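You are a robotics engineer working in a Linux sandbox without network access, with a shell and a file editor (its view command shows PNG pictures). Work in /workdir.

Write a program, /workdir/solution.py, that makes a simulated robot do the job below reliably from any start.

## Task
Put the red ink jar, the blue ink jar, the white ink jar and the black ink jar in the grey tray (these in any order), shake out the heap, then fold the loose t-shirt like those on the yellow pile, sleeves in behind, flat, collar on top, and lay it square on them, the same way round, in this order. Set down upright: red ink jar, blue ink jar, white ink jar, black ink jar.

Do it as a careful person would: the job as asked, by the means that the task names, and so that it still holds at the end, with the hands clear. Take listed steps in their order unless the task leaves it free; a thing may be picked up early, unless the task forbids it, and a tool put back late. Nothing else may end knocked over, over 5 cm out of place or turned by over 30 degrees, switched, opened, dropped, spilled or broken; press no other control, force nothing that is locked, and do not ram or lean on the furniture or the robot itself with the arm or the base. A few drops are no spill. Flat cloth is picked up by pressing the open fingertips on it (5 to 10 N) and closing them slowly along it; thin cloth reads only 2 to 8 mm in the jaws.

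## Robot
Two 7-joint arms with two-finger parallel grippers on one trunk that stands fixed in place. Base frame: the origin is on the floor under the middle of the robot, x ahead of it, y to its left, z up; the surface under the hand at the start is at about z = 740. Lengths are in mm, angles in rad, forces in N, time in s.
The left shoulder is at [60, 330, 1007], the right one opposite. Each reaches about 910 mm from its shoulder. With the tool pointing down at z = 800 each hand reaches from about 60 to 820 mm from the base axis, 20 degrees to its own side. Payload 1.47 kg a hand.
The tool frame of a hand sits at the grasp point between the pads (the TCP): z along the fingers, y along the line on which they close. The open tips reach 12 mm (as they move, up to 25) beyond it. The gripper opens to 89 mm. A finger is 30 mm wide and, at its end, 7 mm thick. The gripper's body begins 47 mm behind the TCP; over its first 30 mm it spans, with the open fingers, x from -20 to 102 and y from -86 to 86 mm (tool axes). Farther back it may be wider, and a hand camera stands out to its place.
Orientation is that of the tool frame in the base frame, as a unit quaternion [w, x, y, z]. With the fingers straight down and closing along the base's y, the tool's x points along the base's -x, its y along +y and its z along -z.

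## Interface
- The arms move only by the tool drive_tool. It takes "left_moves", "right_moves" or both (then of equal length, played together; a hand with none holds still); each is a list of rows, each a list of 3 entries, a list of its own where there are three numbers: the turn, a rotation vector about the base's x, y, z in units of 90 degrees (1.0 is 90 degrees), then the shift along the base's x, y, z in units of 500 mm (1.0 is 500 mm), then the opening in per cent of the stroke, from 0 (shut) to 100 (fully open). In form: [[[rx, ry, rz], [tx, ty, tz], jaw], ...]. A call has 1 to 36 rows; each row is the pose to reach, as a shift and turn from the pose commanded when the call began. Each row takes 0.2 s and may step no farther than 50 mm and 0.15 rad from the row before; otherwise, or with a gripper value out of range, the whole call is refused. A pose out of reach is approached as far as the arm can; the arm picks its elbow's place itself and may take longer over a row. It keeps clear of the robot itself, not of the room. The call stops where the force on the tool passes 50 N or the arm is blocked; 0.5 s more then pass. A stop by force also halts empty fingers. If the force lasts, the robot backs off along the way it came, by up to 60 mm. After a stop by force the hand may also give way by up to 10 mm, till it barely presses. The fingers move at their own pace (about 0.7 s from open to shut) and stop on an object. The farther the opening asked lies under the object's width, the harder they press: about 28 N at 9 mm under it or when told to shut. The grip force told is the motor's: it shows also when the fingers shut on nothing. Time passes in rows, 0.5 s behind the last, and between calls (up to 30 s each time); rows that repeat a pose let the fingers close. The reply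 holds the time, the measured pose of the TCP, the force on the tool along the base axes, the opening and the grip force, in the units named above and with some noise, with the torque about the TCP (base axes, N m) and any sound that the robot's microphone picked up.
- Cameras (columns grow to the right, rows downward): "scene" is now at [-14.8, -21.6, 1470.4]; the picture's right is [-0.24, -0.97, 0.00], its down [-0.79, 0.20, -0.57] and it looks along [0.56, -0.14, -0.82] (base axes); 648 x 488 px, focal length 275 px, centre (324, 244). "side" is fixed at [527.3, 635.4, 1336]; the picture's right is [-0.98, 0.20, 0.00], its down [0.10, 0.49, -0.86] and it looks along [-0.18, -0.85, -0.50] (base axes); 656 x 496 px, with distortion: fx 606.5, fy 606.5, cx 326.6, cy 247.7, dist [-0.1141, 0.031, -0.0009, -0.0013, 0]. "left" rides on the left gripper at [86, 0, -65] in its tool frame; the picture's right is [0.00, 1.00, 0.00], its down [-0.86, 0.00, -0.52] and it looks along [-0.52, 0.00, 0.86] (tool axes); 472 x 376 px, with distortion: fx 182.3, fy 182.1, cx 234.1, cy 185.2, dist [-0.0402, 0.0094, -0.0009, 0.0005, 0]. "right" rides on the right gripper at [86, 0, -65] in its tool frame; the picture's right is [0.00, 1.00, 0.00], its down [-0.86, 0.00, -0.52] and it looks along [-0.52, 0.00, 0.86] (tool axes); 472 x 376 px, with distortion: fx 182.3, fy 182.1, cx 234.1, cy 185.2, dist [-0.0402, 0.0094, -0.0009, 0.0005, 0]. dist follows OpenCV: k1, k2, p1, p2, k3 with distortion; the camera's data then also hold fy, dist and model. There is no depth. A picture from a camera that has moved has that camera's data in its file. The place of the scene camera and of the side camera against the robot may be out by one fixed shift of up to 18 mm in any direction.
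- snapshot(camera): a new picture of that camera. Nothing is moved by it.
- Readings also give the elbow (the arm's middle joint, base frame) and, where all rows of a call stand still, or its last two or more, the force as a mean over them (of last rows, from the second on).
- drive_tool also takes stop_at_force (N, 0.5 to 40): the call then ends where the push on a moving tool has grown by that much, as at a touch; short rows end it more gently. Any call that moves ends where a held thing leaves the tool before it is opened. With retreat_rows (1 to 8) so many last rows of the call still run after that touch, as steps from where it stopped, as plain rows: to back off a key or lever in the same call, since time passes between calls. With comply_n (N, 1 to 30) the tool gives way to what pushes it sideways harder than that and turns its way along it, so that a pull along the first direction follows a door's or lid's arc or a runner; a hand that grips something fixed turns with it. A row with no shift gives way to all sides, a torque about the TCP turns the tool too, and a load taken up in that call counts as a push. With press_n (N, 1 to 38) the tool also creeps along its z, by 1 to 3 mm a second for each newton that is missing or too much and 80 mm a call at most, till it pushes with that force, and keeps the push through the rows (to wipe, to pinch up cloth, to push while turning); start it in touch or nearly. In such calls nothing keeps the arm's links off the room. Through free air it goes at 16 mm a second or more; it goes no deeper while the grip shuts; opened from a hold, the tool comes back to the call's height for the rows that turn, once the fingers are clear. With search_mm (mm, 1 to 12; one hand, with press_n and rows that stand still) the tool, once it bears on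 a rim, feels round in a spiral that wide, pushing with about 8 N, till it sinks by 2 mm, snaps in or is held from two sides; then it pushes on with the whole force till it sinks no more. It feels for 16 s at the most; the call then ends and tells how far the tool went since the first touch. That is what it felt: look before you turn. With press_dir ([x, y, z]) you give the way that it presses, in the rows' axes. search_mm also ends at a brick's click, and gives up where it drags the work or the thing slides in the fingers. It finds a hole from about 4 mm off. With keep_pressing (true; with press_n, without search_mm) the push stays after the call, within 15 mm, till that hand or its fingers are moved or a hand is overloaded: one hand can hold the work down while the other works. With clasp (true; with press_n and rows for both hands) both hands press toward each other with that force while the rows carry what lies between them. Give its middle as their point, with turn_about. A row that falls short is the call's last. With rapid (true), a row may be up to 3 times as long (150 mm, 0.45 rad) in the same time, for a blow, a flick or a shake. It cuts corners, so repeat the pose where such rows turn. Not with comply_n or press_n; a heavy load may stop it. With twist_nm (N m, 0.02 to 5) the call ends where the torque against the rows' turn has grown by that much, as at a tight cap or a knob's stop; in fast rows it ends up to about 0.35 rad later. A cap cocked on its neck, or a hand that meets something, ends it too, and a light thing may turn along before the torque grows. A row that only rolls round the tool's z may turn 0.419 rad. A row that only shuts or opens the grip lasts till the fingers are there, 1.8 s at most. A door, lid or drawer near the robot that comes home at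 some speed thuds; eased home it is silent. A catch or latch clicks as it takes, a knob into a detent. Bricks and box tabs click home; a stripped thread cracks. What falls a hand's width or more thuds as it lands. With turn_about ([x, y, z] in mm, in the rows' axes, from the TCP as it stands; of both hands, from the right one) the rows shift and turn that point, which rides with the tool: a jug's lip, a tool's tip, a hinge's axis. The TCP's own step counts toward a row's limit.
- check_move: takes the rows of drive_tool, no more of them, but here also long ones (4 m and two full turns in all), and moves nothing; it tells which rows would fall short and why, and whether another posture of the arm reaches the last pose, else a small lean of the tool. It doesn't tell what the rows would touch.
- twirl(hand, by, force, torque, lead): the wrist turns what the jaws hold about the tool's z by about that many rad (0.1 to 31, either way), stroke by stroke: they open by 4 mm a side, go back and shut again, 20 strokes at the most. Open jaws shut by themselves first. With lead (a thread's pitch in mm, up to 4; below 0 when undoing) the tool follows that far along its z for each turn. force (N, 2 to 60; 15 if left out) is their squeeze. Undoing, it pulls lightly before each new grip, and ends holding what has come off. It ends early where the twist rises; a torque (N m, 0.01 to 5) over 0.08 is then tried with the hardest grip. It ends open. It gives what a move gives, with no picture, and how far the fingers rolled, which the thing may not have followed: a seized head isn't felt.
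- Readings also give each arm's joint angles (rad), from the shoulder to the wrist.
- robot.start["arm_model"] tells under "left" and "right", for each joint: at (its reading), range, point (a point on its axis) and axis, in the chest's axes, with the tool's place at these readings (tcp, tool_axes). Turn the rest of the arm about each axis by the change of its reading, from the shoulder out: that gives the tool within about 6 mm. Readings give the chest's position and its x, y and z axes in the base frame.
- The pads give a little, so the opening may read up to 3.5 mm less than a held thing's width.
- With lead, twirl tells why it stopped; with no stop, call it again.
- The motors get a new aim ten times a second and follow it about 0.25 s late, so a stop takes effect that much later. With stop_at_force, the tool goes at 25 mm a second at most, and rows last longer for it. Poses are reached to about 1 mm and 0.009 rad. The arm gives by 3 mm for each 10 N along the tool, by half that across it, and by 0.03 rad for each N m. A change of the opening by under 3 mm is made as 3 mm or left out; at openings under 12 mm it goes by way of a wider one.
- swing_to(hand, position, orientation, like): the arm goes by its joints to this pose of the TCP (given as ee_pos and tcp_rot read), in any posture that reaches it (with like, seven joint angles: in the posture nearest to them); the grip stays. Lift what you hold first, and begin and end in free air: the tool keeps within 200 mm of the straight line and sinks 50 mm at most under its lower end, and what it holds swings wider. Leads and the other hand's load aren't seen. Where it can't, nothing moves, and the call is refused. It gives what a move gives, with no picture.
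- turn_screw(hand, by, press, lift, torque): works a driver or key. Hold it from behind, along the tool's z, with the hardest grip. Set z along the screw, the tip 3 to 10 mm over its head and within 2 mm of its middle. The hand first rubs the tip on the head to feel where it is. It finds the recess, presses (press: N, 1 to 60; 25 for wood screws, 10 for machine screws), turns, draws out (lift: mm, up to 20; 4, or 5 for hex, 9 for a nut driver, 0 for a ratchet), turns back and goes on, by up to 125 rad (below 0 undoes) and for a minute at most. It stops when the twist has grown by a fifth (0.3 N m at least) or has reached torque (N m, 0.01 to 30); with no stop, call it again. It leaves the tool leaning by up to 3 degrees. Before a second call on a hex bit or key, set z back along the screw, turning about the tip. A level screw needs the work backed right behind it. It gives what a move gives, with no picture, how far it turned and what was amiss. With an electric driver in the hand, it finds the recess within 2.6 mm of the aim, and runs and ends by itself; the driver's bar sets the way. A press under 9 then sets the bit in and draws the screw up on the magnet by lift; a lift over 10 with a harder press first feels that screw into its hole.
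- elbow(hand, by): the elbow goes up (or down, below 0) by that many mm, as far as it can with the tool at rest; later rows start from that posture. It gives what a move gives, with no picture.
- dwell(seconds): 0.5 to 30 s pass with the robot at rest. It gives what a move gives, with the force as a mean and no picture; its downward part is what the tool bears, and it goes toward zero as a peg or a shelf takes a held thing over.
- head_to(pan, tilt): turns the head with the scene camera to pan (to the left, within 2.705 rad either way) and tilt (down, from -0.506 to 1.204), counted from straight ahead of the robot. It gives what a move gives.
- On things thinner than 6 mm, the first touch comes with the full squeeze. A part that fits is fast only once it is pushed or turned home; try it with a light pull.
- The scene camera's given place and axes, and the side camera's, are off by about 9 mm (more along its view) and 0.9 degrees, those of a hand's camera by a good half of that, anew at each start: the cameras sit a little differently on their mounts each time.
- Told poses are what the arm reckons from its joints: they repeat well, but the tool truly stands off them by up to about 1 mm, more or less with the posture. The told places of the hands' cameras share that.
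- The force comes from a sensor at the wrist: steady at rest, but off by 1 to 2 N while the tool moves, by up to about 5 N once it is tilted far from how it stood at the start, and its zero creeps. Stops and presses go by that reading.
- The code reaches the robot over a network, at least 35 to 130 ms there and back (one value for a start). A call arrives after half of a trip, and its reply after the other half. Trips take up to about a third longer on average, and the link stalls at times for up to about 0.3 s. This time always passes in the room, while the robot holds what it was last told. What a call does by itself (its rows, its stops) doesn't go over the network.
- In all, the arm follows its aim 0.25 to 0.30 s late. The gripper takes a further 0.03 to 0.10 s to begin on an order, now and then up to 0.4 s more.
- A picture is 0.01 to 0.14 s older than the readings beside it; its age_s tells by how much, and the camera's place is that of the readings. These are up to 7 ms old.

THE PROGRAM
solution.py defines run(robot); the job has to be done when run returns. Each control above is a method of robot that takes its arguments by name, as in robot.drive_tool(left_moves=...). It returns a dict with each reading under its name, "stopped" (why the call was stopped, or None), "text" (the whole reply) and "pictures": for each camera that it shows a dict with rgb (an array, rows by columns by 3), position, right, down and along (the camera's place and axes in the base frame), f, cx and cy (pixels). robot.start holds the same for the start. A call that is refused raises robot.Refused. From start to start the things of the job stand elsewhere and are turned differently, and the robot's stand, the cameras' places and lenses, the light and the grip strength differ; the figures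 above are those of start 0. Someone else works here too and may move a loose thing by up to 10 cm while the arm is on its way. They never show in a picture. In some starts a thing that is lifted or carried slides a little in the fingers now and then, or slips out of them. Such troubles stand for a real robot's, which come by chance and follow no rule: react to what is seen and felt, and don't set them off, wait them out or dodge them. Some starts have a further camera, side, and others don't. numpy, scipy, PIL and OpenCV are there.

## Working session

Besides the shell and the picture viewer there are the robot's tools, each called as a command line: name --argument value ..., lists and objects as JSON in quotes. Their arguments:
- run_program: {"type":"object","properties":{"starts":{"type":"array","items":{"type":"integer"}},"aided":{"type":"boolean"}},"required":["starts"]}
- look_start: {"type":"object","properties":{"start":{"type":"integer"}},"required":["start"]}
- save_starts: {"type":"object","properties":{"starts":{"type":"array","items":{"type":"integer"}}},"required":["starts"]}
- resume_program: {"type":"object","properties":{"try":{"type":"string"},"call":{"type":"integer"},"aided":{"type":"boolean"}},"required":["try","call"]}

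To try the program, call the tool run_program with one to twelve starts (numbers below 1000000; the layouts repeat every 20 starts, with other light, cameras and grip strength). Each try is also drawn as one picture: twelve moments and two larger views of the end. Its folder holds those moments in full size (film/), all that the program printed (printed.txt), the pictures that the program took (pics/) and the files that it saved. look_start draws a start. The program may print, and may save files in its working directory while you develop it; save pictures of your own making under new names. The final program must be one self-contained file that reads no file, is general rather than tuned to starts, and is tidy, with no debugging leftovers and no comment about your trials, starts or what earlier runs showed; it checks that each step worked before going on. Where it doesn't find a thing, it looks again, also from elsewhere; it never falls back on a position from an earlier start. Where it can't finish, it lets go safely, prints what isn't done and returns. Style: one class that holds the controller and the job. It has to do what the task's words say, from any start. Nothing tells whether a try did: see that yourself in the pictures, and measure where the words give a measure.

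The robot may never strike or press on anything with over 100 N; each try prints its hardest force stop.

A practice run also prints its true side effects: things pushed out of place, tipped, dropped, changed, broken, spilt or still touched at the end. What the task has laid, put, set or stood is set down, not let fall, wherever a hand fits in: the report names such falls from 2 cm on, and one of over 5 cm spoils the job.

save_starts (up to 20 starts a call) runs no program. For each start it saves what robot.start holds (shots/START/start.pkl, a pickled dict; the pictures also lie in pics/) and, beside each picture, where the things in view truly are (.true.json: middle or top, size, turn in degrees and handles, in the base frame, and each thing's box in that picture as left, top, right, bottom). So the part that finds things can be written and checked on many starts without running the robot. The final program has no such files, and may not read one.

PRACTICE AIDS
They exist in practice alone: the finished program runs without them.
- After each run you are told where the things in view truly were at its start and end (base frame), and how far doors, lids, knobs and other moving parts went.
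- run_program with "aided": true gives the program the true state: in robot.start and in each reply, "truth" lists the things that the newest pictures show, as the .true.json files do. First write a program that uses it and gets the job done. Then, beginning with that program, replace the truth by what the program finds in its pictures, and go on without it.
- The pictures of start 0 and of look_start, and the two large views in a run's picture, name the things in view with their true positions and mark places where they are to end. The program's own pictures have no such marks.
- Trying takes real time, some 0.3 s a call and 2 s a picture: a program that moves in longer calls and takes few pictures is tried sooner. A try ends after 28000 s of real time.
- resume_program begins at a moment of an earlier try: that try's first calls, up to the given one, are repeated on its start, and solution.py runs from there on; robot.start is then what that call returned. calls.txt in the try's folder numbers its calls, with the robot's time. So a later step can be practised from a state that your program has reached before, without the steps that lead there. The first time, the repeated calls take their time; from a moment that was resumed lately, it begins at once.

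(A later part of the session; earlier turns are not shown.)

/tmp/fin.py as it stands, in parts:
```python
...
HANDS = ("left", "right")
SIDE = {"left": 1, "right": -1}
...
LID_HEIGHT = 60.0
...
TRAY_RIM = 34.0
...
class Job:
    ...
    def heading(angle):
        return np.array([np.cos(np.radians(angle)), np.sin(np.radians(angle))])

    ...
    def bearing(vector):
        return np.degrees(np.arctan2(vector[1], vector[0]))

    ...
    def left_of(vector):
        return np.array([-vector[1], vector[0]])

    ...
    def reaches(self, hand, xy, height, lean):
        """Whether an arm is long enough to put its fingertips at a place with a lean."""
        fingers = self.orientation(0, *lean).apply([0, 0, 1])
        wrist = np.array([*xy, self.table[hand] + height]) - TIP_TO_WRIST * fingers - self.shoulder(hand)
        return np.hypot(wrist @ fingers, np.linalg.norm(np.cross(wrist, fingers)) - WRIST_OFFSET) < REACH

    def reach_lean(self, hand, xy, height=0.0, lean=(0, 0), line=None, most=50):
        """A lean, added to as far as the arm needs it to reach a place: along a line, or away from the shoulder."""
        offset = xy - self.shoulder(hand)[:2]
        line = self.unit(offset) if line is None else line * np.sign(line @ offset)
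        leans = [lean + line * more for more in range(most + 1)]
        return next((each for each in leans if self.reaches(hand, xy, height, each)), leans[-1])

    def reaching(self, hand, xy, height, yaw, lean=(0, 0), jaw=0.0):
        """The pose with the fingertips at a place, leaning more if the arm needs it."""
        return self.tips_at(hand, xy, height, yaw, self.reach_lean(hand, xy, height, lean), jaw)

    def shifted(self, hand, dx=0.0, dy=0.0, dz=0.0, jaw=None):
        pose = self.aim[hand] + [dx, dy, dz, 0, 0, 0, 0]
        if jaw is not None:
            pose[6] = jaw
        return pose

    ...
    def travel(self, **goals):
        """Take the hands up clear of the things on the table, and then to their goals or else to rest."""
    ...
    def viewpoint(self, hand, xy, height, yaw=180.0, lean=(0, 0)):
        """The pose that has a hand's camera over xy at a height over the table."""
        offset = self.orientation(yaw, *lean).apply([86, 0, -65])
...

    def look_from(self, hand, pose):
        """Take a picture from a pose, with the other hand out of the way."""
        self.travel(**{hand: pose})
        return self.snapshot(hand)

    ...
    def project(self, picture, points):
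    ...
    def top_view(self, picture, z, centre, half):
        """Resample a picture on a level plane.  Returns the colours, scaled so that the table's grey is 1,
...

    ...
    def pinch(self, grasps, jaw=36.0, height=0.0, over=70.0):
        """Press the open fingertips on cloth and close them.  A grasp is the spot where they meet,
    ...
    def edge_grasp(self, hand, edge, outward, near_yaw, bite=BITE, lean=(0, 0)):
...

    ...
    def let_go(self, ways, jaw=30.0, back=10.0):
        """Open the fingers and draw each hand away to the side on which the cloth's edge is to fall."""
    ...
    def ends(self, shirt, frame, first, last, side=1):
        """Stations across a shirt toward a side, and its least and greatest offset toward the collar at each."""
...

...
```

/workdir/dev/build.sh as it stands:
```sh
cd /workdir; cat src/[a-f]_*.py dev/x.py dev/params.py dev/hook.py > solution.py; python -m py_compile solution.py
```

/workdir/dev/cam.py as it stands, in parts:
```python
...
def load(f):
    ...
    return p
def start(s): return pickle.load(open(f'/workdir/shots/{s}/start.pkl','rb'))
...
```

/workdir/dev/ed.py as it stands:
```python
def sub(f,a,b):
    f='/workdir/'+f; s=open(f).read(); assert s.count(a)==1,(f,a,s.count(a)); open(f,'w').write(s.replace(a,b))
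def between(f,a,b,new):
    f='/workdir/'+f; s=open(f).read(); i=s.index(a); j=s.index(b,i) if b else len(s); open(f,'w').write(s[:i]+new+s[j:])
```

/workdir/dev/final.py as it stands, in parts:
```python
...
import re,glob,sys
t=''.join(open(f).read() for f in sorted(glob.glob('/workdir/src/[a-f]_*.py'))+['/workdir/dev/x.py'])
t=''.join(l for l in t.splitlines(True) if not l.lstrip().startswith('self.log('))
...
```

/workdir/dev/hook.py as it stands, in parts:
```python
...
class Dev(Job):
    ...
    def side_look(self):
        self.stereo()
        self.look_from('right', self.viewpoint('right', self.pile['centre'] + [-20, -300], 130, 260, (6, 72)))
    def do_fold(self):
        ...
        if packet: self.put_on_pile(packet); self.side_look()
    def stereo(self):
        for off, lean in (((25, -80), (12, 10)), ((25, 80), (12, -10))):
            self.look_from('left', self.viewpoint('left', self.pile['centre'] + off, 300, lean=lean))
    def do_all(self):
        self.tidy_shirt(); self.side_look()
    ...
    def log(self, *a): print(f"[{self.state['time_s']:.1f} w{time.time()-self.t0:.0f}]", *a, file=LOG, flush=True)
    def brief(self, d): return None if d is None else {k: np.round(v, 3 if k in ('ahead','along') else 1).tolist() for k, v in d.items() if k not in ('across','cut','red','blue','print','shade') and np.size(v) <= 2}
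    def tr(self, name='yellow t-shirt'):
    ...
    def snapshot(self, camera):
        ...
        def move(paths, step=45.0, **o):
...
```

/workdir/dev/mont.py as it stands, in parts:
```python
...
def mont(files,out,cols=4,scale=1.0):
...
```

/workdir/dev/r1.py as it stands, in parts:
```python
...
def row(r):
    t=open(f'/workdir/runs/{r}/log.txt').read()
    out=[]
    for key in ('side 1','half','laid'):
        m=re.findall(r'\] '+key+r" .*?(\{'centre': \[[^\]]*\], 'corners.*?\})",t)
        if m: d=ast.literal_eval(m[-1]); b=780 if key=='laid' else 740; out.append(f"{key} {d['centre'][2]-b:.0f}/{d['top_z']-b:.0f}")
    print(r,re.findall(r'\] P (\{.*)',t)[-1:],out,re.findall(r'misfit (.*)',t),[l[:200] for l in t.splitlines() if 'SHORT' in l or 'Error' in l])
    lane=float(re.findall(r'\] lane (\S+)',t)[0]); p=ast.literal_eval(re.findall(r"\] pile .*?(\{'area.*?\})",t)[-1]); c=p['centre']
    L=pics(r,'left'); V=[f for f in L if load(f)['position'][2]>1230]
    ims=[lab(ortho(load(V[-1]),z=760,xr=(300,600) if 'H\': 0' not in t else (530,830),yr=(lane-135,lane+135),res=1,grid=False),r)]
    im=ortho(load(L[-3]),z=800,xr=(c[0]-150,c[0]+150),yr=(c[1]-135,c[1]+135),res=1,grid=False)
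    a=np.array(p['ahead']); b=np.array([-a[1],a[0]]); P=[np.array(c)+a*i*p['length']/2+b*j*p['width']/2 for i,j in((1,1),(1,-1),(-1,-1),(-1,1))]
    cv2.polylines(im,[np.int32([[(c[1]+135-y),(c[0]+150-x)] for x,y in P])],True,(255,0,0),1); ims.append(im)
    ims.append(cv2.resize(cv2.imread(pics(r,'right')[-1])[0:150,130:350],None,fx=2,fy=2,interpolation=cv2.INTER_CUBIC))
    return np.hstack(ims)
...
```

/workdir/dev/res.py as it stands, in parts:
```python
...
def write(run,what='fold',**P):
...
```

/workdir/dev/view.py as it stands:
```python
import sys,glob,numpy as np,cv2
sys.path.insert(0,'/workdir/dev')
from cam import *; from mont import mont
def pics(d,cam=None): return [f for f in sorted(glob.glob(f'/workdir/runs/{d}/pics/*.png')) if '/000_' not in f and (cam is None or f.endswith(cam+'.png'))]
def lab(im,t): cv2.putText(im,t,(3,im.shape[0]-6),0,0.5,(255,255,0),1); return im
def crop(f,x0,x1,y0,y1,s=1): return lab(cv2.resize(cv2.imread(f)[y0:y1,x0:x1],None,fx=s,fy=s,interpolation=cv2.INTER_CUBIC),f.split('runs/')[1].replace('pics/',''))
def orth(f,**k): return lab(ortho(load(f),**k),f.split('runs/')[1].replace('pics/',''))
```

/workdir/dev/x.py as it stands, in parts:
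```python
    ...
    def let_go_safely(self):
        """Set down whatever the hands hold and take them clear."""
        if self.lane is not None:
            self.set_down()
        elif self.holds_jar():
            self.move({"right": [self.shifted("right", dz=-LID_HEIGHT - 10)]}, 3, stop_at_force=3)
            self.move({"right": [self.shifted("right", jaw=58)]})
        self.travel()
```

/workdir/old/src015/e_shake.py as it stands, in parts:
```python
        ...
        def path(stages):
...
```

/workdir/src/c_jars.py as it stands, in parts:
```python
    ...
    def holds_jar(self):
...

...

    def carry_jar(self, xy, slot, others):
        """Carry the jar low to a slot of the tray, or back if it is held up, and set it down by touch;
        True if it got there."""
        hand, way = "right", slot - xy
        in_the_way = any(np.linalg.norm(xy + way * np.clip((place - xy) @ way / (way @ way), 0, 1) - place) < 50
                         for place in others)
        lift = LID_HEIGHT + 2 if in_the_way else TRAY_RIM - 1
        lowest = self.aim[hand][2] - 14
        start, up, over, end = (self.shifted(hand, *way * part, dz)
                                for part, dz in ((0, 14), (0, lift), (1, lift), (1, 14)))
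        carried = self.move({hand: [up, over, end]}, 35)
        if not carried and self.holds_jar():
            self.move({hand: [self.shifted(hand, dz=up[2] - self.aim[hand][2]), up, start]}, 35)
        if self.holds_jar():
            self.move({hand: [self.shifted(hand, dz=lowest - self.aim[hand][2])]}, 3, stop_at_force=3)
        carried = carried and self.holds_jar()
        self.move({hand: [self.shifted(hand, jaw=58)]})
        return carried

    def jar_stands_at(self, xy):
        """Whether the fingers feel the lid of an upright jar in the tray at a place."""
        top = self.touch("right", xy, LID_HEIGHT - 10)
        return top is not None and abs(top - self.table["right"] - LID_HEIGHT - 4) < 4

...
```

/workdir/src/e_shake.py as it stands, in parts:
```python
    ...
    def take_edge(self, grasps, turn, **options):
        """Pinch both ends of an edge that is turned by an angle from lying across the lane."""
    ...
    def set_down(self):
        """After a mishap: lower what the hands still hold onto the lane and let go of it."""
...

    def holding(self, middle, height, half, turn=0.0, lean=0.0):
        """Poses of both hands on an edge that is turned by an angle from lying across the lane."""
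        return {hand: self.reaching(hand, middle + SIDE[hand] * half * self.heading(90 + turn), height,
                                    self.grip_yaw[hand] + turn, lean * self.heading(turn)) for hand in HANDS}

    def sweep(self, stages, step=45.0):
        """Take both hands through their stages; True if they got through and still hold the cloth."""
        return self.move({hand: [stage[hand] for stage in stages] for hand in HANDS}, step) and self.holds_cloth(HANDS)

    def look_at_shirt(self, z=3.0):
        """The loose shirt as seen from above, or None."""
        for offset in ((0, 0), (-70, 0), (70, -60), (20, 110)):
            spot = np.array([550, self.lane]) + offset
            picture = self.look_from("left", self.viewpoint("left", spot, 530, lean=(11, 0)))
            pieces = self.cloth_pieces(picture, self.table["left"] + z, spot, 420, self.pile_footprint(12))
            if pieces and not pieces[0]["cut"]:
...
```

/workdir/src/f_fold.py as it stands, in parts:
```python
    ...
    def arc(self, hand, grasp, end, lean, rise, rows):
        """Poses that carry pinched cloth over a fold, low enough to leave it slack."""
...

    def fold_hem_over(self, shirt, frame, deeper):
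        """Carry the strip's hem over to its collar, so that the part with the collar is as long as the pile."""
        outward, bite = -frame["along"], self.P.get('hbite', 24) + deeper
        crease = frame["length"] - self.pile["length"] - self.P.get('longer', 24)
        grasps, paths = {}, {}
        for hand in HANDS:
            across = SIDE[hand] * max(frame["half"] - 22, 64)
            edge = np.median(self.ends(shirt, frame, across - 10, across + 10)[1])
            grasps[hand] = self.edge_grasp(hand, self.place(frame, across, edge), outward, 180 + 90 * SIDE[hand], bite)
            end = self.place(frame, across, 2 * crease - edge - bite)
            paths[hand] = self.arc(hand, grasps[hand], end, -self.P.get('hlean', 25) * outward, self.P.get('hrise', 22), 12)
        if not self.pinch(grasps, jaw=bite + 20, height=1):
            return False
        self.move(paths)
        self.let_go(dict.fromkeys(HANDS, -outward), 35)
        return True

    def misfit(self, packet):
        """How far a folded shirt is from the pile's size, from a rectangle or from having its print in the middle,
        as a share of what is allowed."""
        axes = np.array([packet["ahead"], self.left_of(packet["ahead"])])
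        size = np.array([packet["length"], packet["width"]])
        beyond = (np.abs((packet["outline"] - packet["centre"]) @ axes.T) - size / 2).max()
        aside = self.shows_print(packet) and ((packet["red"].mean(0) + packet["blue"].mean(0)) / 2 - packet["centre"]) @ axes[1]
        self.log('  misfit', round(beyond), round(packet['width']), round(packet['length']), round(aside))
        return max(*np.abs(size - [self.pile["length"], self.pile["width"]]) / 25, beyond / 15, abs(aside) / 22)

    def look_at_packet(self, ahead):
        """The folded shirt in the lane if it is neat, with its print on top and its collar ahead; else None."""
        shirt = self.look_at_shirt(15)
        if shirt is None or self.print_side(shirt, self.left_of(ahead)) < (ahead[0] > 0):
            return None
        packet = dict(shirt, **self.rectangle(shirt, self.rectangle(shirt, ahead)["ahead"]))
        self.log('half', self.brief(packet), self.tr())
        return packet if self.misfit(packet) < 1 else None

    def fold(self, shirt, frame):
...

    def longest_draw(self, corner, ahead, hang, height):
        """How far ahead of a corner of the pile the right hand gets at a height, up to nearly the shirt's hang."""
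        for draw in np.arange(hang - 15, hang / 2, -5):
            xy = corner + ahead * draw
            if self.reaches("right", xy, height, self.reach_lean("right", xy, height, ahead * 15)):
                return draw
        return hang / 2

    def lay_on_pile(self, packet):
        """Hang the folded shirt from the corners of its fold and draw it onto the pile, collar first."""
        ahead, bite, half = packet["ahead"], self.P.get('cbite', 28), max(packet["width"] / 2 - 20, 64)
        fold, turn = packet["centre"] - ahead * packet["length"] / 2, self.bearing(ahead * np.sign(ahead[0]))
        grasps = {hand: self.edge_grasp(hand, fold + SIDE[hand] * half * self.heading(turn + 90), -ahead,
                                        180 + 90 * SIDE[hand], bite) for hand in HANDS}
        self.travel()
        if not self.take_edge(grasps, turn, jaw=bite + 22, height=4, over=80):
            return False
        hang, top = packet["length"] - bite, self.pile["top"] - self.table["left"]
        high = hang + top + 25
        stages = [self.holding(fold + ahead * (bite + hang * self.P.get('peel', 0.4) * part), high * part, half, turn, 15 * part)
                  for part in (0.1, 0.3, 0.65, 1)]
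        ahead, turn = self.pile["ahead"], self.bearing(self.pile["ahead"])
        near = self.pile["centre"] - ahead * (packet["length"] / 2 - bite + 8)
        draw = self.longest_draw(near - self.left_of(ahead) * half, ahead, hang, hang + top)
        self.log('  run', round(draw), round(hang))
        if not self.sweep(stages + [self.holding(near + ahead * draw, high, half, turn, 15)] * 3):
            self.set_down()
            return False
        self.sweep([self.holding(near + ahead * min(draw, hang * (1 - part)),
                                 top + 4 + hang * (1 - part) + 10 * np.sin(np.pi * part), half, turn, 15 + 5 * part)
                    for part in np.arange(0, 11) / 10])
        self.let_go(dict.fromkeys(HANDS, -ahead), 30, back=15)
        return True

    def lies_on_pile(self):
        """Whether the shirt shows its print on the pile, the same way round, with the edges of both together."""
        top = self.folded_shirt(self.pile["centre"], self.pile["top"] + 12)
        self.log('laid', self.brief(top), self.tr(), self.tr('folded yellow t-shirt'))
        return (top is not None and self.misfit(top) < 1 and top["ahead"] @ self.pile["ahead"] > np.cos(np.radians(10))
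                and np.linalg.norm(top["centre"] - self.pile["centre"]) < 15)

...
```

View /tmp/a.png

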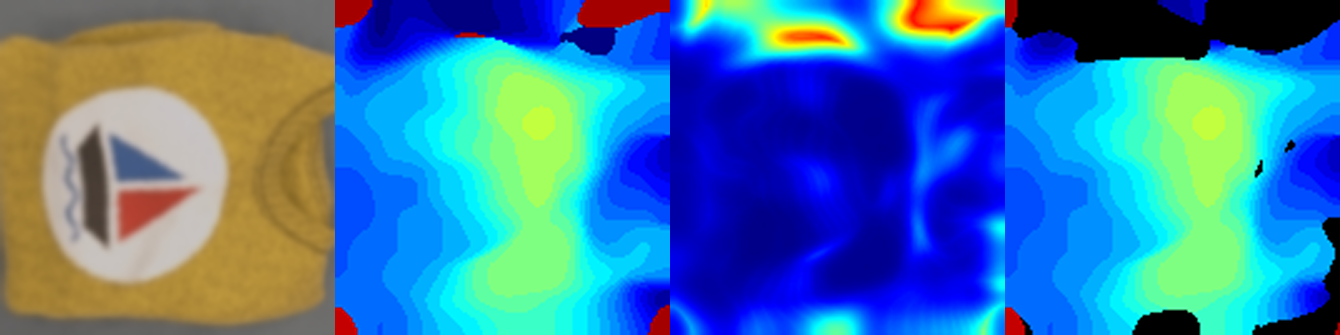

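```bash
cd /workdir; python - <<'EOF'
import sys; sys.path.insert(0,'dev')
from ed import *
between('src/f_fold.py','    def fold_hem_over(','    def misfit(','''    def fold_hem_over(self, shirt, frame, deeper):
        """Carry the strip's hem over to its collar, so that the part with the collar is as long as the pile.
        The hands take the hem's corners aslant, which lets them lean away from the shoulders."""
        along, bite = frame["along"], self.P.get('hbite', 26) + deeper
        crease = frame["length"] - self.pile["length"] - self.P.get('longer', 20)
        grasps, paths = {}, {}
        for hand in HANDS:
            across = SIDE[hand] * max(frame["half"] - 12, 74)
            edge = np.median(self.ends(shirt, frame, across - 15, across + 15)[1])
            outward = self.heading(self.bearing(-along) + SIDE[hand] * self.P.get('slant', 22))
            grasps[hand] = self.edge_grasp(hand, self.place(frame, across, edge), outward, 180 + 90 * SIDE[hand], bite)
            spot = grasps[hand][0]
            end = spot + along * 2 * (crease - (spot - frame["origin"]) @ along)
            paths[hand] = self.arc(hand, grasps[hand], end, -self.P.get('hlean', 25) * along, self.P.get('hrise', 20), 12)
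        if not self.pinch(grasps, jaw=bite + 20, height=1):
            return False
        self.move(paths)
        self.let_go(dict.fromkeys(HANDS, along), 35)
        return True

    def thickness(self, centre, base):
        """How high a folded shirt stands over the z on which it lies: at each place, the level
        at which three pictures from different sides agree best."""
        pictures = [self.look_from("left", self.viewpoint("left", centre + (25, side * 80), base - self.table["left"] + 260,
                                                          lean=(12, -10 * side))) for side in (-1, 0, 1)]
        levels, discord = np.arange(10, 76, 1.5), []
        for level in levels:
            views = [self.top_view(picture, base + level, centre, 66)[0] for picture in pictures]
            details = [view - cv2.GaussianBlur(view, (0, 0), 6) for view in views]
            discord.append(cv2.GaussianBlur(np.var(details, 0).sum(-1), (0, 0), 5))
        sure = np.min(discord, 0) < 0.3 * np.mean(discord, 0)
        self.log('  thick', sure.mean().round(2), sure.any() and np.percentile(levels[np.argmin(discord, 0)[sure]], [50, 90, 97, 100]), self.tr()['top_z'] - base)
        return np.percentile(levels[np.argmin(discord, 0)[sure]], 97) if sure.any() else 0.0

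''')
sub('src/f_fold.py','''        self.log('half', self.brief(packet), self.tr())
''','''        self.log('half', self.brief(packet), self.tr())
        self.thickness(packet["centre"], self.table["left"])
''')
sub('dev/hook.py','''        self.stereo()
''','''        self.thickness(self.pile['centre'], self.pile['top'])
''')
between('dev/hook.py','    def stereo(self):','    def do_all','')
between('src/c_jars.py','    def carry_jar(','    def jar_stands_at(','''    def lower_jar(self, lowest):
        """Lower the jar till it touches, but the hand not below a z; returns the hand's z."""
        self.move({"right": [self.shifted("right", dz=lowest - self.aim["right"][2])]}, 3, stop_at_force=3)
        return self.aim["right"][2]

    def carry_jar(self, xy, slot, others):
        """Carry the jar low to a slot of the tray and set it down by touch; take it back if it is held up
        or touches too high.  True if it got there."""
        hand, way, level = "right", slot - xy, self.aim["right"][2]
        in_the_way = any(np.linalg.norm(xy + way * np.clip((place - xy) @ way / (way @ way), 0, 1) - place) < 50
                         for place in others)
        up = self.shifted(hand, dz=LID_HEIGHT + 2 if in_the_way else TRAY_RIM - 1)
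        carried = self.move({hand: [up, up + [*way, 0, 0, 0, 0, 0]]}, 35) and self.lower_jar(level - 14) < level + 15
        self.log('  JAR', carried, round(self.aim[hand][2] - level, 1), round(up[2] - level))
        if not carried and self.holds_jar():
            self.move({hand: [self.shifted(hand, dz=up[2] - self.aim[hand][2]), up]}, 35)
            self.lower_jar(level - 14)
        carried = carried and self.holds_jar()
        self.move({hand: [self.shifted(hand, jaw=58)]})
        return carried

''')
sub('dev/x.py','''            self.move({"right": [self.shifted("right", dz=-LID_HEIGHT - 10)]}, 3, stop_at_force=3)
''','''            self.lower_jar(self.table["right"] + TRAY_RIM)
''')
sub('dev/r1.py',"L[-3]","L[-4]")
sub('dev/r1.py',"re.findall(r'misfit (.*)',t),","re.findall(r'(?:misfit|thick) (.*)',t),")
import res
res.write('016_start62','half',H=1)
EOF
grep -h "carry_jar" runs/016_start78/log.txt runs/015_start49/log.txt | cut -c1-150 | head -30
```

```text
[69.6 w128]     carry_jar<put_jars_in_tray ok | R [593, -332, 810, 140, 0, 0] F[-0.4, 0.3, -0.3] o41.1 g23.2 E[226, -333, 1254]  
[71.4 w132]     carry_jar<put_jars_in_tray SHORT | R [594, -332, 801, 140, 0, 0] F[-0.1, 0.3, 0.2] o41.1 g23.9 E[231, -333, 1250] J[-0.0, 0.4, 0.0, 2.
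[72.9 w135]     carry_jar<put_jars_in_tray ok | R [594, -332, 801, 140, 0, 0] F[-0.3, 0.3, 0.0] o58.1 g0.1 E[231, -333, 1250]  
[104.3 w190]     carry_jar<put_jars_in_tray ok | R [592, -263, 810, 130, 0, 0] F[-0.4, 0.2, -0.6] o41.1 g23.7 E[230, -327, 1251]  
[105.9 w193]     carry_jar<put_jars_in_tray SHORT | R [593, -263, 803, 130, 0, 0] F[0.2, 0.3, 1.4] o41.1 g24.1 E[233, -327, 1249] J[-0.0, 0.4, 0.2, 2.
[107.0 w194]     carry_jar<put_jars_in_tray ok | R [592, -263, 802, 130, 0, 0] F[-0.2, 0.5, 0.1] o58.1 g0.1 E[233, -327, 1249]  
[130.0 w237]     carry_jar<put_jars_in_tray ok | R [523, -329, 810, 140, 0, 0] F[-0.3, 0.7, -0.2] o41.5 g24.3 E[176, -335, 1281]  
[131.8 w241]     carry_jar<put_jars_in_tray SHORT | R [523, -330, 801, 140, 0, 0] F[0.1, 0.6, 0.6] o41.5 g24.0 E[182, -336, 1278] J[-0.1, 0.2, 0.1, 2.
[132.9 w243]     carry_jar<put_jars_in_tray ok | R [523, -330, 801, 140, 0, 0] F[-0.1, 0.6, 0.1] o58.1 g0.0 E[182, -336, 1278]  
[155.9 w283]     carry_jar<put_jars_in_tray ok | R [525, -259, 811, 135, 0, 0] F[-0.2, 0.2, -0.3] o41.5 g24.1 E[184, -337, 1278]  
[157.3 w286]     carry_jar<put_jars_in_tray SHORT | R [525, -259, 806, 135, 0, 0] F[-0.3, 0.1, 0.5] o41.5 g24.1 E[187, -337, 1276] J[-0.2, 0.3, 0.4, 2
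[158.3 w288]     carry_jar<put_jars_in_tray ok | R [525, -259, 806, 135, 0, 0] F[-0.2, 0.3, 0.6] o58.5 g0.1 E[187, -337, 1276]  
[180.8 w330]     carry_jar<put_jars_in_tray ok | R [584, -269, 811, 130, 0, 0] F[-0.5, 0.2, -0.6] o41.1 g23.3 E[223, -322, 1256]  
[182.4 w335]     carry_jar<put_jars_in_tray SHORT | R [584, -269, 802, 130, 0, 0] F[-0.3, 0.1, 0.8] o41.1 g23.1 E[227, -322, 1253] J[0.0, 0.4, 0.1, 2.
[183.5 w337]     carry_jar<put_jars_in_tray ok | R [584, -269, 802, 130, 0, 0] F[-0.5, 0.3, 0.7] o58.1 g0.1 E[227, -322, 1253]  
[71.4 w103]     carry_jar<put_jars_in_tray ok | R [560, -279, 811, 145, 0, 0] F[-0.5, 0.3, -0.5] o41.6 g27.4 E[205, -330, 1267]  
[73.1 w106]     carry_jar<put_jars_in_tray SHORT | R [560, -278, 801, 145, 0, 0] F[-0.6, 0.3, 0.4] o41.6 g27.6 E[211, -330, 1264] J[-0.1, 0.4, 0.2, 2.
[74.1 w107]     carry_jar<put_jars_in_tray ok | R [559, -279, 801, 145, 0, 0] F[-0.2, 0.6, 0.0] o58.0 g0.1 E[210, -330, 1264]  
[98.1 w142]     carry_jar<put_jars_in_tray ok | R [568, -348, 811, 230, 0, 0] F[-0.1, 0.0, -0.8] o41.6 g27.9 E[208, -347, 1265]  
[99.3 w144]     carry_jar<put_jars_in_tray SHORT | R [569, -348, 808, 230, 0, 0] F[-0.1, 0.3, 0.6] o41.6 g27.1 E[210, -347, 1263] J[-0.2, 0.4, 0.1, 2.
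[100.4 w145]     carry_jar<put_jars_in_tray ok | R [569, -348, 808, 230, 0, 0] F[-0.3, 0.3, 0.4] o58.4 g0.1 E[210, -347, 1263]  
[123.8 w182]     carry_jar<put_jars_in_tray ok | R [500, -357, 814, 150, 0, 0] F[-1.7, 0.0, 6.0] o41.2 g28.3 E[157, -335, 1289]  
[124.9 w184]     carry_jar<put_jars_in_tray SHORT | R [499, -357, 814, 150, 1, 0] F[-0.2, 0.2, 0.3] o41.2 g27.7 E[156, -335, 1289] J[-0.0, 0.2, -0.0, 
[125.9 w186]     carry_jar<put_jars_in_tray ok | R [498, -357, 813, 150, 0, 0] F[-0.2, 0.1, 0.0] o58.4 g0.2 E[156, -335, 1289]  
[148.7 w216]     carry_jar<put_jars_in_tray ok | R [558, -350, 810, 180, 0, 0] F[-0.6, 0.1, -0.1] o41.6 g27.5 E[202, -338, 1268]  
[150.4 w219]     carry_jar<put_jars_in_tray SHORT | R [558, -351, 801, 180, 0, 0] F[-0.6, 0.3, 0.5] o41.6 g27.1 E[207, -338, 1266] J[-0.1, 0.3, 0.0, 2
[151.4 w221]     carry_jar<put_jars_in_tray ok | R [558, -351, 800, 180, 0, 0] F[-0.9, 0.3, 0.2] o58.0 g0.0 E[207, -338, 1266]  
[172.5 w255]     carry_jar<put_jars_in_tray ok | R [536, -286, 810, 245, 0, 0] F[-0.2, 0.2, -0.6] o41.6 g28.0 E[189, -331, 1275]  
[174.2 w258]     carry_jar<put_jars_in_tray SHORT | R [536, -286, 801, 245, 0, 0] F[-0.2, 0.7, 0.5] o41.6 g27.3 E[194, -331, 1273] J[-0.1, 0.3, 0.2, 2
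[175.6 w260]     carry_jar<put_jars_in_tray ok | R [536, -286, 801, 245, 0, 0] F[-0.4, 0.6, 0.1] o58.0 g0.1 E[194, -331, 1273]  
```

resume_program --try "016_start62" --call 198 --aided true

```text
start 62: the program ran to its end; ended at 382 s after 48 calls; force stops 0; side effects: none; picture: runs/019_start62/film.png
truly, at the start (base frame, mm): red ink jar middle [446.0, -232.0, 774.0], turned -178.0 degrees; jar tray top [577.0, -268.0, 753.0], turned -88.0 degrees; blue ink jar middle [448.0, -312.0, 774.0], turned -138.0 degrees; white ink jar middle [374.0, -234.0, 774.0], turned -98.0 degrees; black ink jar middle [376.0, -314.0, 774.0], turned -58.0 degrees; yellow t-shirt middle [539.0, 93.0, 772.0], its own corners (two of the hem, then the upper outer ends) [[460.0, 89.0, 741.0], [532.0, 97.0, 741.0], [588.0, -5.0, 741.0], [484.0, 170.0, 741.0]], the middle of its top edge [623.0, 71.0, 745.0], 21% lying open; jar board middle [497.0, -270.0, 744.0], turned -88.0 degrees; grey tray middle [577.0, -268.0, 761.0], turned -88.0 degrees
truly, at the end (base frame, mm): red ink jar middle [612.0, -232.0, 778.0], turned -179.0 degrees; jar tray top [577.0, -268.0, 753.0], turned -88.0 degrees; blue ink jar middle [612.0, -302.0, 778.0], turned -139.0 degrees; white ink jar middle [541.0, -235.0, 778.0], turned -98.0 degrees; black ink jar middle [542.0, -304.0, 778.0], turned -59.0 degrees; yellow t-shirt middle [501.0, 408.0, 797.0], its own corners (two of the hem, then the upper outer ends) [[579.0, 460.0, 791.0], [563.0, 334.0, 798.0], [503.0, 375.0, 801.0], [533.0, 435.0, 798.0]], the middle of its top edge [608.0, 405.0, 787.0], 28% lying open; folded yellow t-shirt middle [511.0, 402.0, 771.0], turned -92.0 degrees; folded yellow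 t-shirt middle [521.0, 403.0, 750.0], turned -95.0 degrees; jar board middle [497.0, -270.0, 744.0], turned -88.0 degrees; grey tray middle [577.0, -268.0, 761.0], turned -88.0 degrees
```

```bash
cd /workdir; python dev/r1.py 019_start62; cut -c1-260 runs/019_start62/log.txt | grep -v "swing ok" | sed -n 8,12p;  cut -c1-260 runs/019_start62/log.txt | grep "lay_on\|take_edge"; cut -c1-260 runs/016_start62/log.txt | grep "lay_on"
```

```text
019_start62 ["{'H': 1}"] ['side 1 8/42', 'half 14/40', 'laid 17/46'] ['0.95 [32.5 38.5 40.  40. ] 40.1400000000001', '3 178 213 0', '7 194 221 11', '0.97 [31.  38.5 43.  46. ] 45.5'] []
[311.2 w16]     pinch<fold_hem_over ok | L [746, 142, 780, 295, 1, -3] F[-0.1, 0.1, -0.5] o45.6 g0.1 E[331, 245, 1097] | R [750, -13, 783, 71, 6, 19] F[-0.1, 0.1, 0.2] o46.4 g0.0 E[331, -230, 1080]  
[313.6 w55]     pinch<fold_hem_over ok | L [726, 131, 770, 295, 2, -3] F[-0.2, -0.2, 3.5] o3.6 g10.7 E[319, 237, 1120] | R [730, -6, 773, 71, 7, 19] F[0.3, 0.5, 4.0] o3.6 g27.8 E[322, -228, 1105]  
[317.5 w128]     fold_hem_over<halve ok | L [365, 112, 787, 295, 25, 2] F[0.7, -0.2, 0.1] o3.6 g10.1 E[32, 224, 1284] | R [373, -17, 787, 71, 25, 1] F[-0.2, 0.9, 0.2] o3.6 g27.4 E[47, -193, 1271]  
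[318.9 w153]     let_go<fold_hem_over ok | L [338, 110, 858, 295, 25, 1] F[0.5, -0.5, 0.1] o34.8 g0.0 E[-62, 287, 1275] | R [346, -19, 858, 71, 25, 1] F[-0.4, 0.2, -0.2] o34.5 g0.1 E[-24, -244, 1279]  
[328.6 w169] half {'area': 36279.0, 'centre': [432.5, 49.4], 'ahead': [-0.999, -0.033], 'width': 177.8, 'length': 212.6} {'centre': [445.0, 50.0, 754.0], 'corners': [[337.0, 139.0, 744.0], [332.0, -30.0, 744.0], [543.0, -35.0, 751.0], [538.0, 141.0, 757.0]], '
[344.7 w214]     pinch<take_edge ok | L [534, 122, 781, 272, 0, 0] F[-0.1, -0.6, -0.4] o49.7 g0.0 E[225, 281, 1250] | R [539, -16, 782, 92, 0, 0] F[-0.2, 0.4, 0.3] o50.1 g0.1 E[243, -236, 1222]  
[346.5 w254]     pinch<take_edge ok | L [512, 120, 774, 272, 0, 0] F[1.4, -1.1, 5.3] o7.2 g28.4 E[215, 281, 1256] | R [516, -16, 774, 92, 0, 0] F[1.3, 1.3, 5.5] o7.2 g27.7 E[233, -236, 1230]  
[351.3 w371]     lay_on_pile<put_on_pile ok | L [591, 468, 1016, 268, 15, -1] F[0.2, -1.8, -0.1] o6.8 g28.3 E[127, 345, 1297] | R [578, 320, 1017, 88, 35, 24] F[0.0, 1.8, -0.6] o7.2 g27.9 E[225, -123, 1143]  
[354.4 w452]     lay_on_pile<put_on_pile ok | L [421, 476, 814, 268, 21, -1] F[1.6, -2.2, 8.7] o7.2 g27.6 E[78, 359, 1303] | R [415, 337, 816, 88, 22, 3] F[1.7, 1.4, 5.6] o7.5 g28.1 E[182, -72, 1093]  
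[356.7 w491]     let_go<lay_on_pile ok | L [389, 476, 880, 268, 20, -1] F[0.2, -0.3, -0.3] o30.0 g0.1 E[-24, 336, 1292] | R [382, 337, 880, 88, 22, 3] F[-0.1, 0.0, 0.3] o29.6 g0.1 E[165, -80, 1130]  
[343.1 w2114]     lay_on_pile<put_on_pile ok | L [595, 468, 1016, 268, 15, 0] F[0.2, -1.6, 0.4] o5.6 g28.1 E[131, 347, 1296] | R [583, 321, 1018, 88, 35, 24] F[-0.1, 1.6, -0.6] o6.8 g27.7 E[216, -114, 1140]  
[346.5 w2230]     lay_on_pile<put_on_pile ok | L [424, 475, 812, 268, 21, -1] F[2.4, -0.9, 5.5] o6.0 g27.5 E[84, 358, 1302] | R [419, 336, 814, 88, 22, 3] F[1.9, 0.7, 3.3] o6.8 g27.7 E[170, -67, 1092]  
[348.8 w2290]     let_go<lay_on_pile ok | L [393, 476, 880, 268, 20, -1] F[0.2, -0.3, -0.2] o30.0 g0.0 E[-21, 340, 1293] | R [387, 336, 880, 88, 22, 3] F[-0.1, 0.3, 0.4] o29.6 g0.2 E[153, -76, 1130]  
```

View /tmp/a.png

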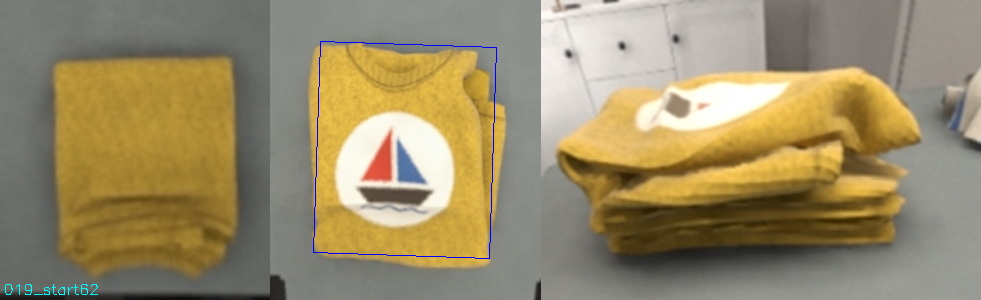

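```bash
cd /workdir; python - <<'EOF'
import sys; sys.path.insert(0,'dev')
from ed import *
sub('src/e_shake.py','''    def holding(self, middle, height, half, turn=0.0, lean=0.0):
        """Poses of both hands on an edge that is turned by an angle from lying across the lane."""
        return {hand: self.reaching(hand, middle + SIDE[hand] * half * self.heading(90 + turn), height,
                                    self.grip_yaw[hand] + turn, lean * self.heading(turn)) for hand in HANDS}
''','''    def holding(self, middle, height, half, turn=0.0, lean=0.0, slant=0.0):
        """Poses of both hands on an edge that is turned by an angle from lying across the lane.
        Both lean ahead, and the right one may also slant along the edge."""
        line = self.heading(90 + turn)
        return {hand: self.reaching(hand, middle + SIDE[hand] * half * line, height, self.grip_yaw[hand] + turn,
                                    lean * self.heading(turn) + (hand == "right") * slant * line) for hand in HANDS}
''')
between('src/f_fold.py','    def longest_draw(','    def lies_on_pile(','''    def longest_draw(self, corner, ahead, hang, height):
        """How far ahead of a corner of the pile the right hand gets at a height, up to nearly the shirt's hang."""
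        lean = self.P.get('l0', 22) * ahead + self.P.get('rslant', 22) * self.left_of(ahead)
        for draw in np.arange(hang - 15, hang / 2, -5):
            xy = corner + ahead * draw
            if self.reaches("right", xy, height, self.reach_lean("right", xy, height, lean, most=self.P.get('most', 25))):
                return draw
        return hang / 2

    def lay_on_pile(self, packet):
        """Hang the folded shirt from the corners of its fold and draw it onto the pile, collar first.
        The right hand has to slant to reach the pile; it does so from the start, so as not to twist the cloth."""
        ahead, bite, half = packet["ahead"], self.P.get('cbite', 28), max(packet["width"] / 2 - 20, 64)
        slant, l0, l1 = self.P.get('rslant', 22), self.P.get('l0', 22), self.P.get('l1', 25)
        fold, turn = packet["centre"] - ahead * packet["length"] / 2, self.bearing(ahead * np.sign(ahead[0]))
        line = self.heading(turn + 90)
        grasps = {hand: self.edge_grasp(hand, fold + SIDE[hand] * half * line, -ahead, 180 + 90 * SIDE[hand], bite,
                                        (hand == "right") * slant * line) for hand in HANDS}
        self.travel()
        if not self.take_edge(grasps, turn, jaw=bite + 22, height=self.P.get('ph', 3), over=80):
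            return False
        hang, top = packet["length"] - bite, self.pile["top"] - self.table["left"]
        high = hang + top + 25
        stages = [self.holding(fold + ahead * (bite + hang * self.P.get('peel', 0.4) * part), high * part, half, turn, l0 * part, slant)
                  for part in (0.1, 0.3, 0.65, 1)]
        ahead, turn = self.pile["ahead"], self.bearing(self.pile["ahead"])
        near = self.pile["centre"] - ahead * (packet["length"] / 2 - bite + 8)
        draw = self.longest_draw(near - self.left_of(ahead) * half, ahead, hang, hang + top)
        self.log('  run', round(draw), round(hang))
        if not self.sweep(stages + [self.holding(near + ahead * draw, high, half, turn, l0, slant)] * self.P.get('wait', 6)):
            self.set_down()
            return False
        self.sweep([self.holding(near + ahead * min(draw, hang * (1 - part)),
                                 top + 5 + hang * (1 - part) + 10 * np.sin(np.pi * part), half, turn, l0 + (l1 - l0) * part, slant)
                    for part in np.arange(0, 11) / 10])
        self.let_go(dict.fromkeys(HANDS, -ahead), 30, back=15)
        return True

''')
import res
res.write('016_start62','half',H=1)
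EOF
```

```text
(no output)
```

resume_program --try "016_start62" --call 198 --aided true

```text
start 62: the program ran to its end; ended at 382 s after 48 calls; force stops 0; side effects: none; picture: runs/020_start62/film.png
truly, at the start (base frame, mm): red ink jar middle [446.0, -232.0, 774.0], turned -178.0 degrees; jar tray top [577.0, -268.0, 753.0], turned -88.0 degrees; blue ink jar middle [448.0, -312.0, 774.0], turned -138.0 degrees; white ink jar middle [374.0, -234.0, 774.0], turned -98.0 degrees; black ink jar middle [376.0, -314.0, 774.0], turned -58.0 degrees; yellow t-shirt middle [539.0, 93.0, 772.0], its own corners (two of the hem, then the upper outer ends) [[460.0, 89.0, 741.0], [532.0, 97.0, 741.0], [588.0, -5.0, 741.0], [484.0, 170.0, 741.0]], the middle of its top edge [623.0, 71.0, 745.0], 21% lying open; jar board middle [497.0, -270.0, 744.0], turned -88.0 degrees; grey tray middle [577.0, -268.0, 761.0], turned -88.0 degrees
truly, at the end (base frame, mm): red ink jar middle [612.0, -232.0, 778.0], turned -179.0 degrees; jar tray top [577.0, -268.0, 753.0], turned -88.0 degrees; blue ink jar middle [612.0, -302.0, 778.0], turned -139.0 degrees; white ink jar middle [541.0, -235.0, 778.0], turned -98.0 degrees; black ink jar middle [542.0, -304.0, 778.0], turned -59.0 degrees; yellow t-shirt middle [497.0, 408.0, 796.0], its own corners (two of the hem, then the upper outer ends) [[578.0, 467.0, 792.0], [557.0, 335.0, 801.0], [501.0, 371.0, 799.0], [531.0, 433.0, 797.0]], the middle of its top edge [606.0, 406.0, 788.0], 27% lying open; folded yellow t-shirt middle [511.0, 402.0, 771.0], turned -92.0 degrees; folded yellow t-shirt middle [521.0, 403.0, 750.0], turned -95.0 degrees; jar board middle [497.0, -270.0, 744.0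], turned -88.0 degrees; grey tray middle [577.0, -268.0, 761.0], turned -88.0 degrees
```

```bash
cd /workdir; python dev/r1.py 018_start62 019_start62 020_start62; cut -c1-260 runs/020_start62/log.txt | grep "lay_on\|take_edge\|run"; python - <<'EOF'
import sys; sys.path.insert(0,'/workdir/dev')
from view import *
F=sorted(glob.glob('/workdir/runs/020_start62/film/*.png')); print([f.split('/')[-1] for f in F])
mont([cv2.imread(f)[130:400,60:420] for f in F[3:11]],'/tmp/b.png',4)
EOF
```

```text
018_start62 ["{'H': 1}"] ['side 1 8/42', 'half 14/41', 'laid 18/43'] ['4 175 211 0', '6 186 221 9'] ['[311.9 w20]     pinch<fold_hem_over SHORT | L [748, 135, 782, 273, 0, -7] F[0.2, -0.9, -0.3] o43.6 g0.1 E[335, 253, 1091] J[0.3, 1.1, -0.1, 0.9, 0.2, 1.1, 1.8] want [748, 134, 780, 273, 0, -7] | R [75']
019_start62 ["{'H': 1}"] ['side 1 8/42', 'half 14/40', 'laid 17/46'] ['0.95 [32.5 38.5 40.  40. ] 40.1400000000001', '3 178 213 0', '7 194 221 11', '0.97 [31.  38.5 43.  46. ] 45.5'] []
020_start62 ["{'H': 1}"] ['side 1 8/42', 'half 14/40', 'laid 16/46'] ['0.95 [31. 37. 40. 40.] 40.1400000000001', '3 178 213 0', '11 190 220 12', '0.96 [29.5 38.5 41.5 44.5] 45.5'] []
[345.1 w231]     pinch<take_edge ok | L [534, 122, 780, 272, 0, 0] F[-0.1, -0.8, -0.4] o49.7 g0.0 E[225, 281, 1250] | R [538, -25, 783, 92, -1, 22] F[-0.1, 0.2, 0.2] o50.1 g0.1 E[238, -266, 1237]  
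[347.0 w258]     pinch<take_edge ok | L [511, 120, 774, 272, 0, 0] F[1.4, -1.0, 7.3] o7.2 g28.4 E[215, 281, 1256] | R [515, -26, 774, 92, 0, 22] F[0.6, 1.0, 3.6] o7.5 g27.7 E[231, -268, 1243]  
[347.0 w258]   run 170 185
[352.2 w327]     lay_on_pile<put_on_pile ok | L [587, 470, 1016, 268, 22, -1] F[0.1, -1.1, 0.4] o6.8 g28.3 E[102, 346, 1301] | R [580, 319, 1018, 88, 29, 29] F[-0.1, 1.0, -0.2] o7.2 g27.9 E[239, -135, 1144]  
[355.0 w368]     lay_on_pile<put_on_pile ok | L [418, 476, 813, 268, 26, -1] F[1.2, -1.1, 8.1] o7.2 g27.6 E[69, 382, 1300] | R [412, 328, 816, 88, 26, 21] F[0.3, 1.2, 3.1] o7.2 g28.1 E[148, -92, 1162]  
[357.2 w389]     let_go<lay_on_pile ok | L [385, 477, 882, 268, 25, -1] F[0.1, -0.2, -0.3] o30.0 g0.1 E[-34, 323, 1289] | R [380, 330, 883, 88, 26, 21] F[-0.2, 0.1, 0.5] o30.4 g0.1 E[103, -102, 1194]  
['00_307s.png', '01_307s.png', '02_324s.png', '03_324s.png', '04_341s.png', '05_341s.png', '06_362s.png', '07_362s.png', '08_382s.png', '09_382s.png', '10_382s.png', '11_382s.png']
```

View /tmp/a.png

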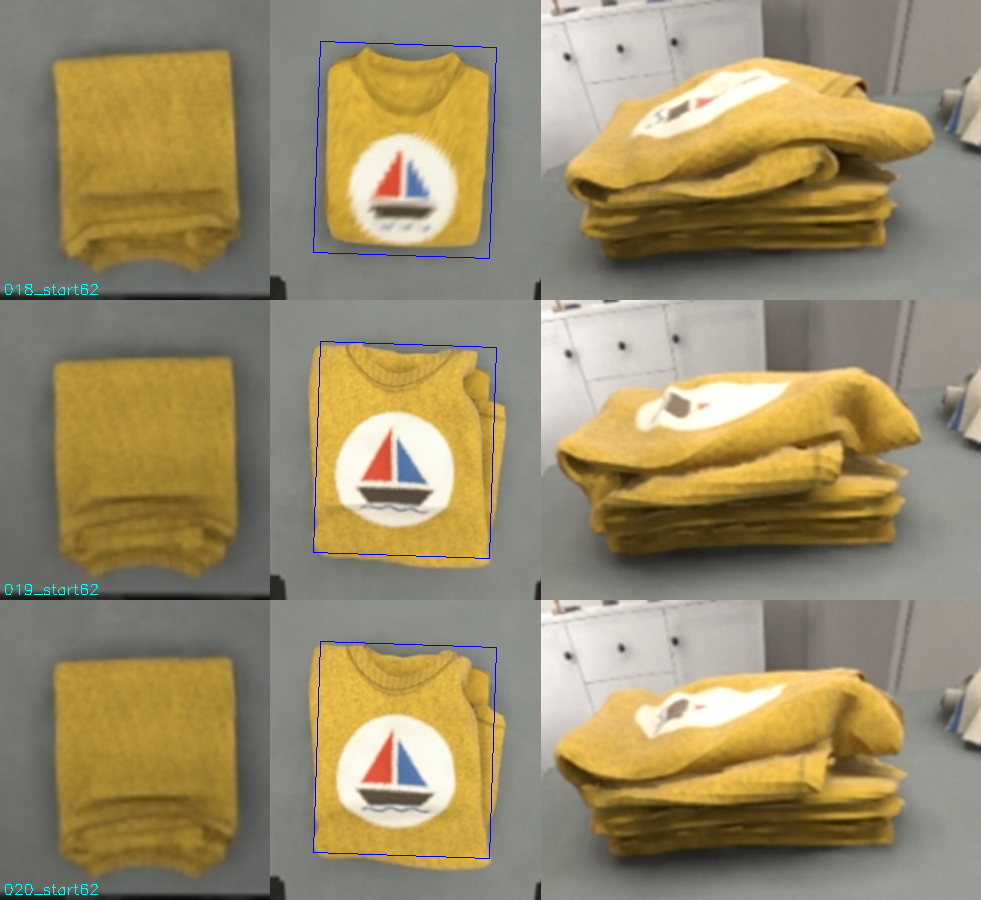

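```bash
cd /workdir; ls runs/016_start62/pics | grep 000_; python - <<'EOF'
import sys; sys.path.insert(0,'dev')
from ed import *
sub('dev/hook.py','''    def do_all(self):''','''    def sweep(self, stages, step=45.0):
        import sys
        if self.P.get('film') and sys._getframe(1).f_code.co_name == 'lay_on_pile':
            cuts = [0, 2, 3, 4, len(stages)] if len(stages) != 11 else [0, 2, 4, 7, 11]
            for a, b in zip(cuts, cuts[1:]):
                ok = super().sweep(stages[a:b], step); self.robot.snapshot(camera='scene')
                if 'side' in self.robot.start['pictures'] or self.P['film'] > 1: self.robot.snapshot(camera='side')
            return ok
        return super().sweep(stages, step)
    def do_all(self):''')
import res,os
side=os.path.exists('runs/016_start62/pics/000_side.png')
res.write('016_start62','half',H=1,longer=10,film=2 if side else 1)
EOF
```

```text
000_left.json
000_left.png
000_right.json
000_right.png
000_scene.json
000_scene.png
000_side.json
000_side.png
```

resume_program --try "016_start62" --call 198 --aided true

```text
start 62: the program ran to its end; ended at 388 s after 70 calls; force stops 0; side effects: none; picture: runs/021_start62/film.png
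truly, at the start (base frame, mm): red ink jar middle [446.0, -232.0, 774.0], turned -178.0 degrees; jar tray top [577.0, -268.0, 753.0], turned -88.0 degrees; blue ink jar middle [448.0, -312.0, 774.0], turned -138.0 degrees; white ink jar middle [374.0, -234.0, 774.0], turned -98.0 degrees; black ink jar middle [376.0, -314.0, 774.0], turned -58.0 degrees; yellow t-shirt middle [539.0, 93.0, 772.0], its own corners (two of the hem, then the upper outer ends) [[460.0, 89.0, 741.0], [532.0, 97.0, 741.0], [588.0, -5.0, 741.0], [484.0, 170.0, 741.0]], the middle of its top edge [623.0, 71.0, 745.0], 21% lying open; jar board middle [497.0, -270.0, 744.0], turned -88.0 degrees; grey tray middle [577.0, -268.0, 761.0], turned -88.0 degrees
truly, at the end (base frame, mm): red ink jar middle [612.0, -232.0, 778.0], turned -179.0 degrees; jar tray top [577.0, -268.0, 753.0], turned -88.0 degrees; blue ink jar middle [612.0, -302.0, 778.0], turned -139.0 degrees; white ink jar middle [541.0, -235.0, 778.0], turned -98.0 degrees; black ink jar middle [542.0, -304.0, 778.0], turned -59.0 degrees; yellow t-shirt middle [496.0, 406.0, 798.0], its own corners (two of the hem, then the upper outer ends) [[558.0, 456.0, 790.0], [564.0, 337.0, 791.0], [505.0, 366.0, 795.0], [524.0, 427.0, 798.0]], the middle of its top edge [594.0, 412.0, 786.0], 27% lying open; folded yellow t-shirt middle [509.0, 401.0, 771.0], turned -94.0 degrees; folded yellow t-shirt middle [519.0, 401.0, 750.0], turned -96.0 degrees; jar board middle [497.0, -270.0, 744.0], turned -88.0 degrees; grey tray middle [577.0, -268.0, 761.0], turned -88.0 degrees
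```

```bash
cd /workdir; python dev/r1.py 021_start62; python - <<'EOF'
import sys; sys.path.insert(0,'/workdir/dev')
from view import *
r='021_start62'
S=pics(r,'side'); C=pics(r,'scene')
def cr(f,P,h,s):
    u,v=project(load(f),P).astype(int); im=cv2.imread(f); im=cv2.copyMakeBorder(im,h,h,h,h,0)
    u=np.clip(u,0,im.shape[1]-2*h); v=np.clip(v,0,im.shape[0]-2*h)
    return cv2.resize(im[v:v+2*h,u:u+2*h],None,fx=s,fy=s,interpolation=cv2.INTER_CUBIC)
T=[(500,50,780),(480,50,850),(470,50,900),(580,400,900),(580,400,900),(540,400,860),(500,400,820),(500,400,800)]
ims=[cr(f,p,130,1.2) for f,p in zip(S[:4],T)]+[cr(f,p,65,2.4) for f,p in zip(C,T)]
mont(ims+[cv2.imread('/tmp/a.png')[:,k:k+312] for k in (0,250,541,680)],'/tmp/b.png',4)
EOF
```

```text
021_start62 ["{'H': 1, 'longer': 10, 'film': 2}"] ['side 1 8/42', 'half 14/39', 'laid 18/42'] ['1.0 [31. 37. 40. 40.] 39.1400000000001', '4 177 203 0', '8 202 210 14', '1.0 [34.  38.5 40.  41.5] 41.5'] []
```

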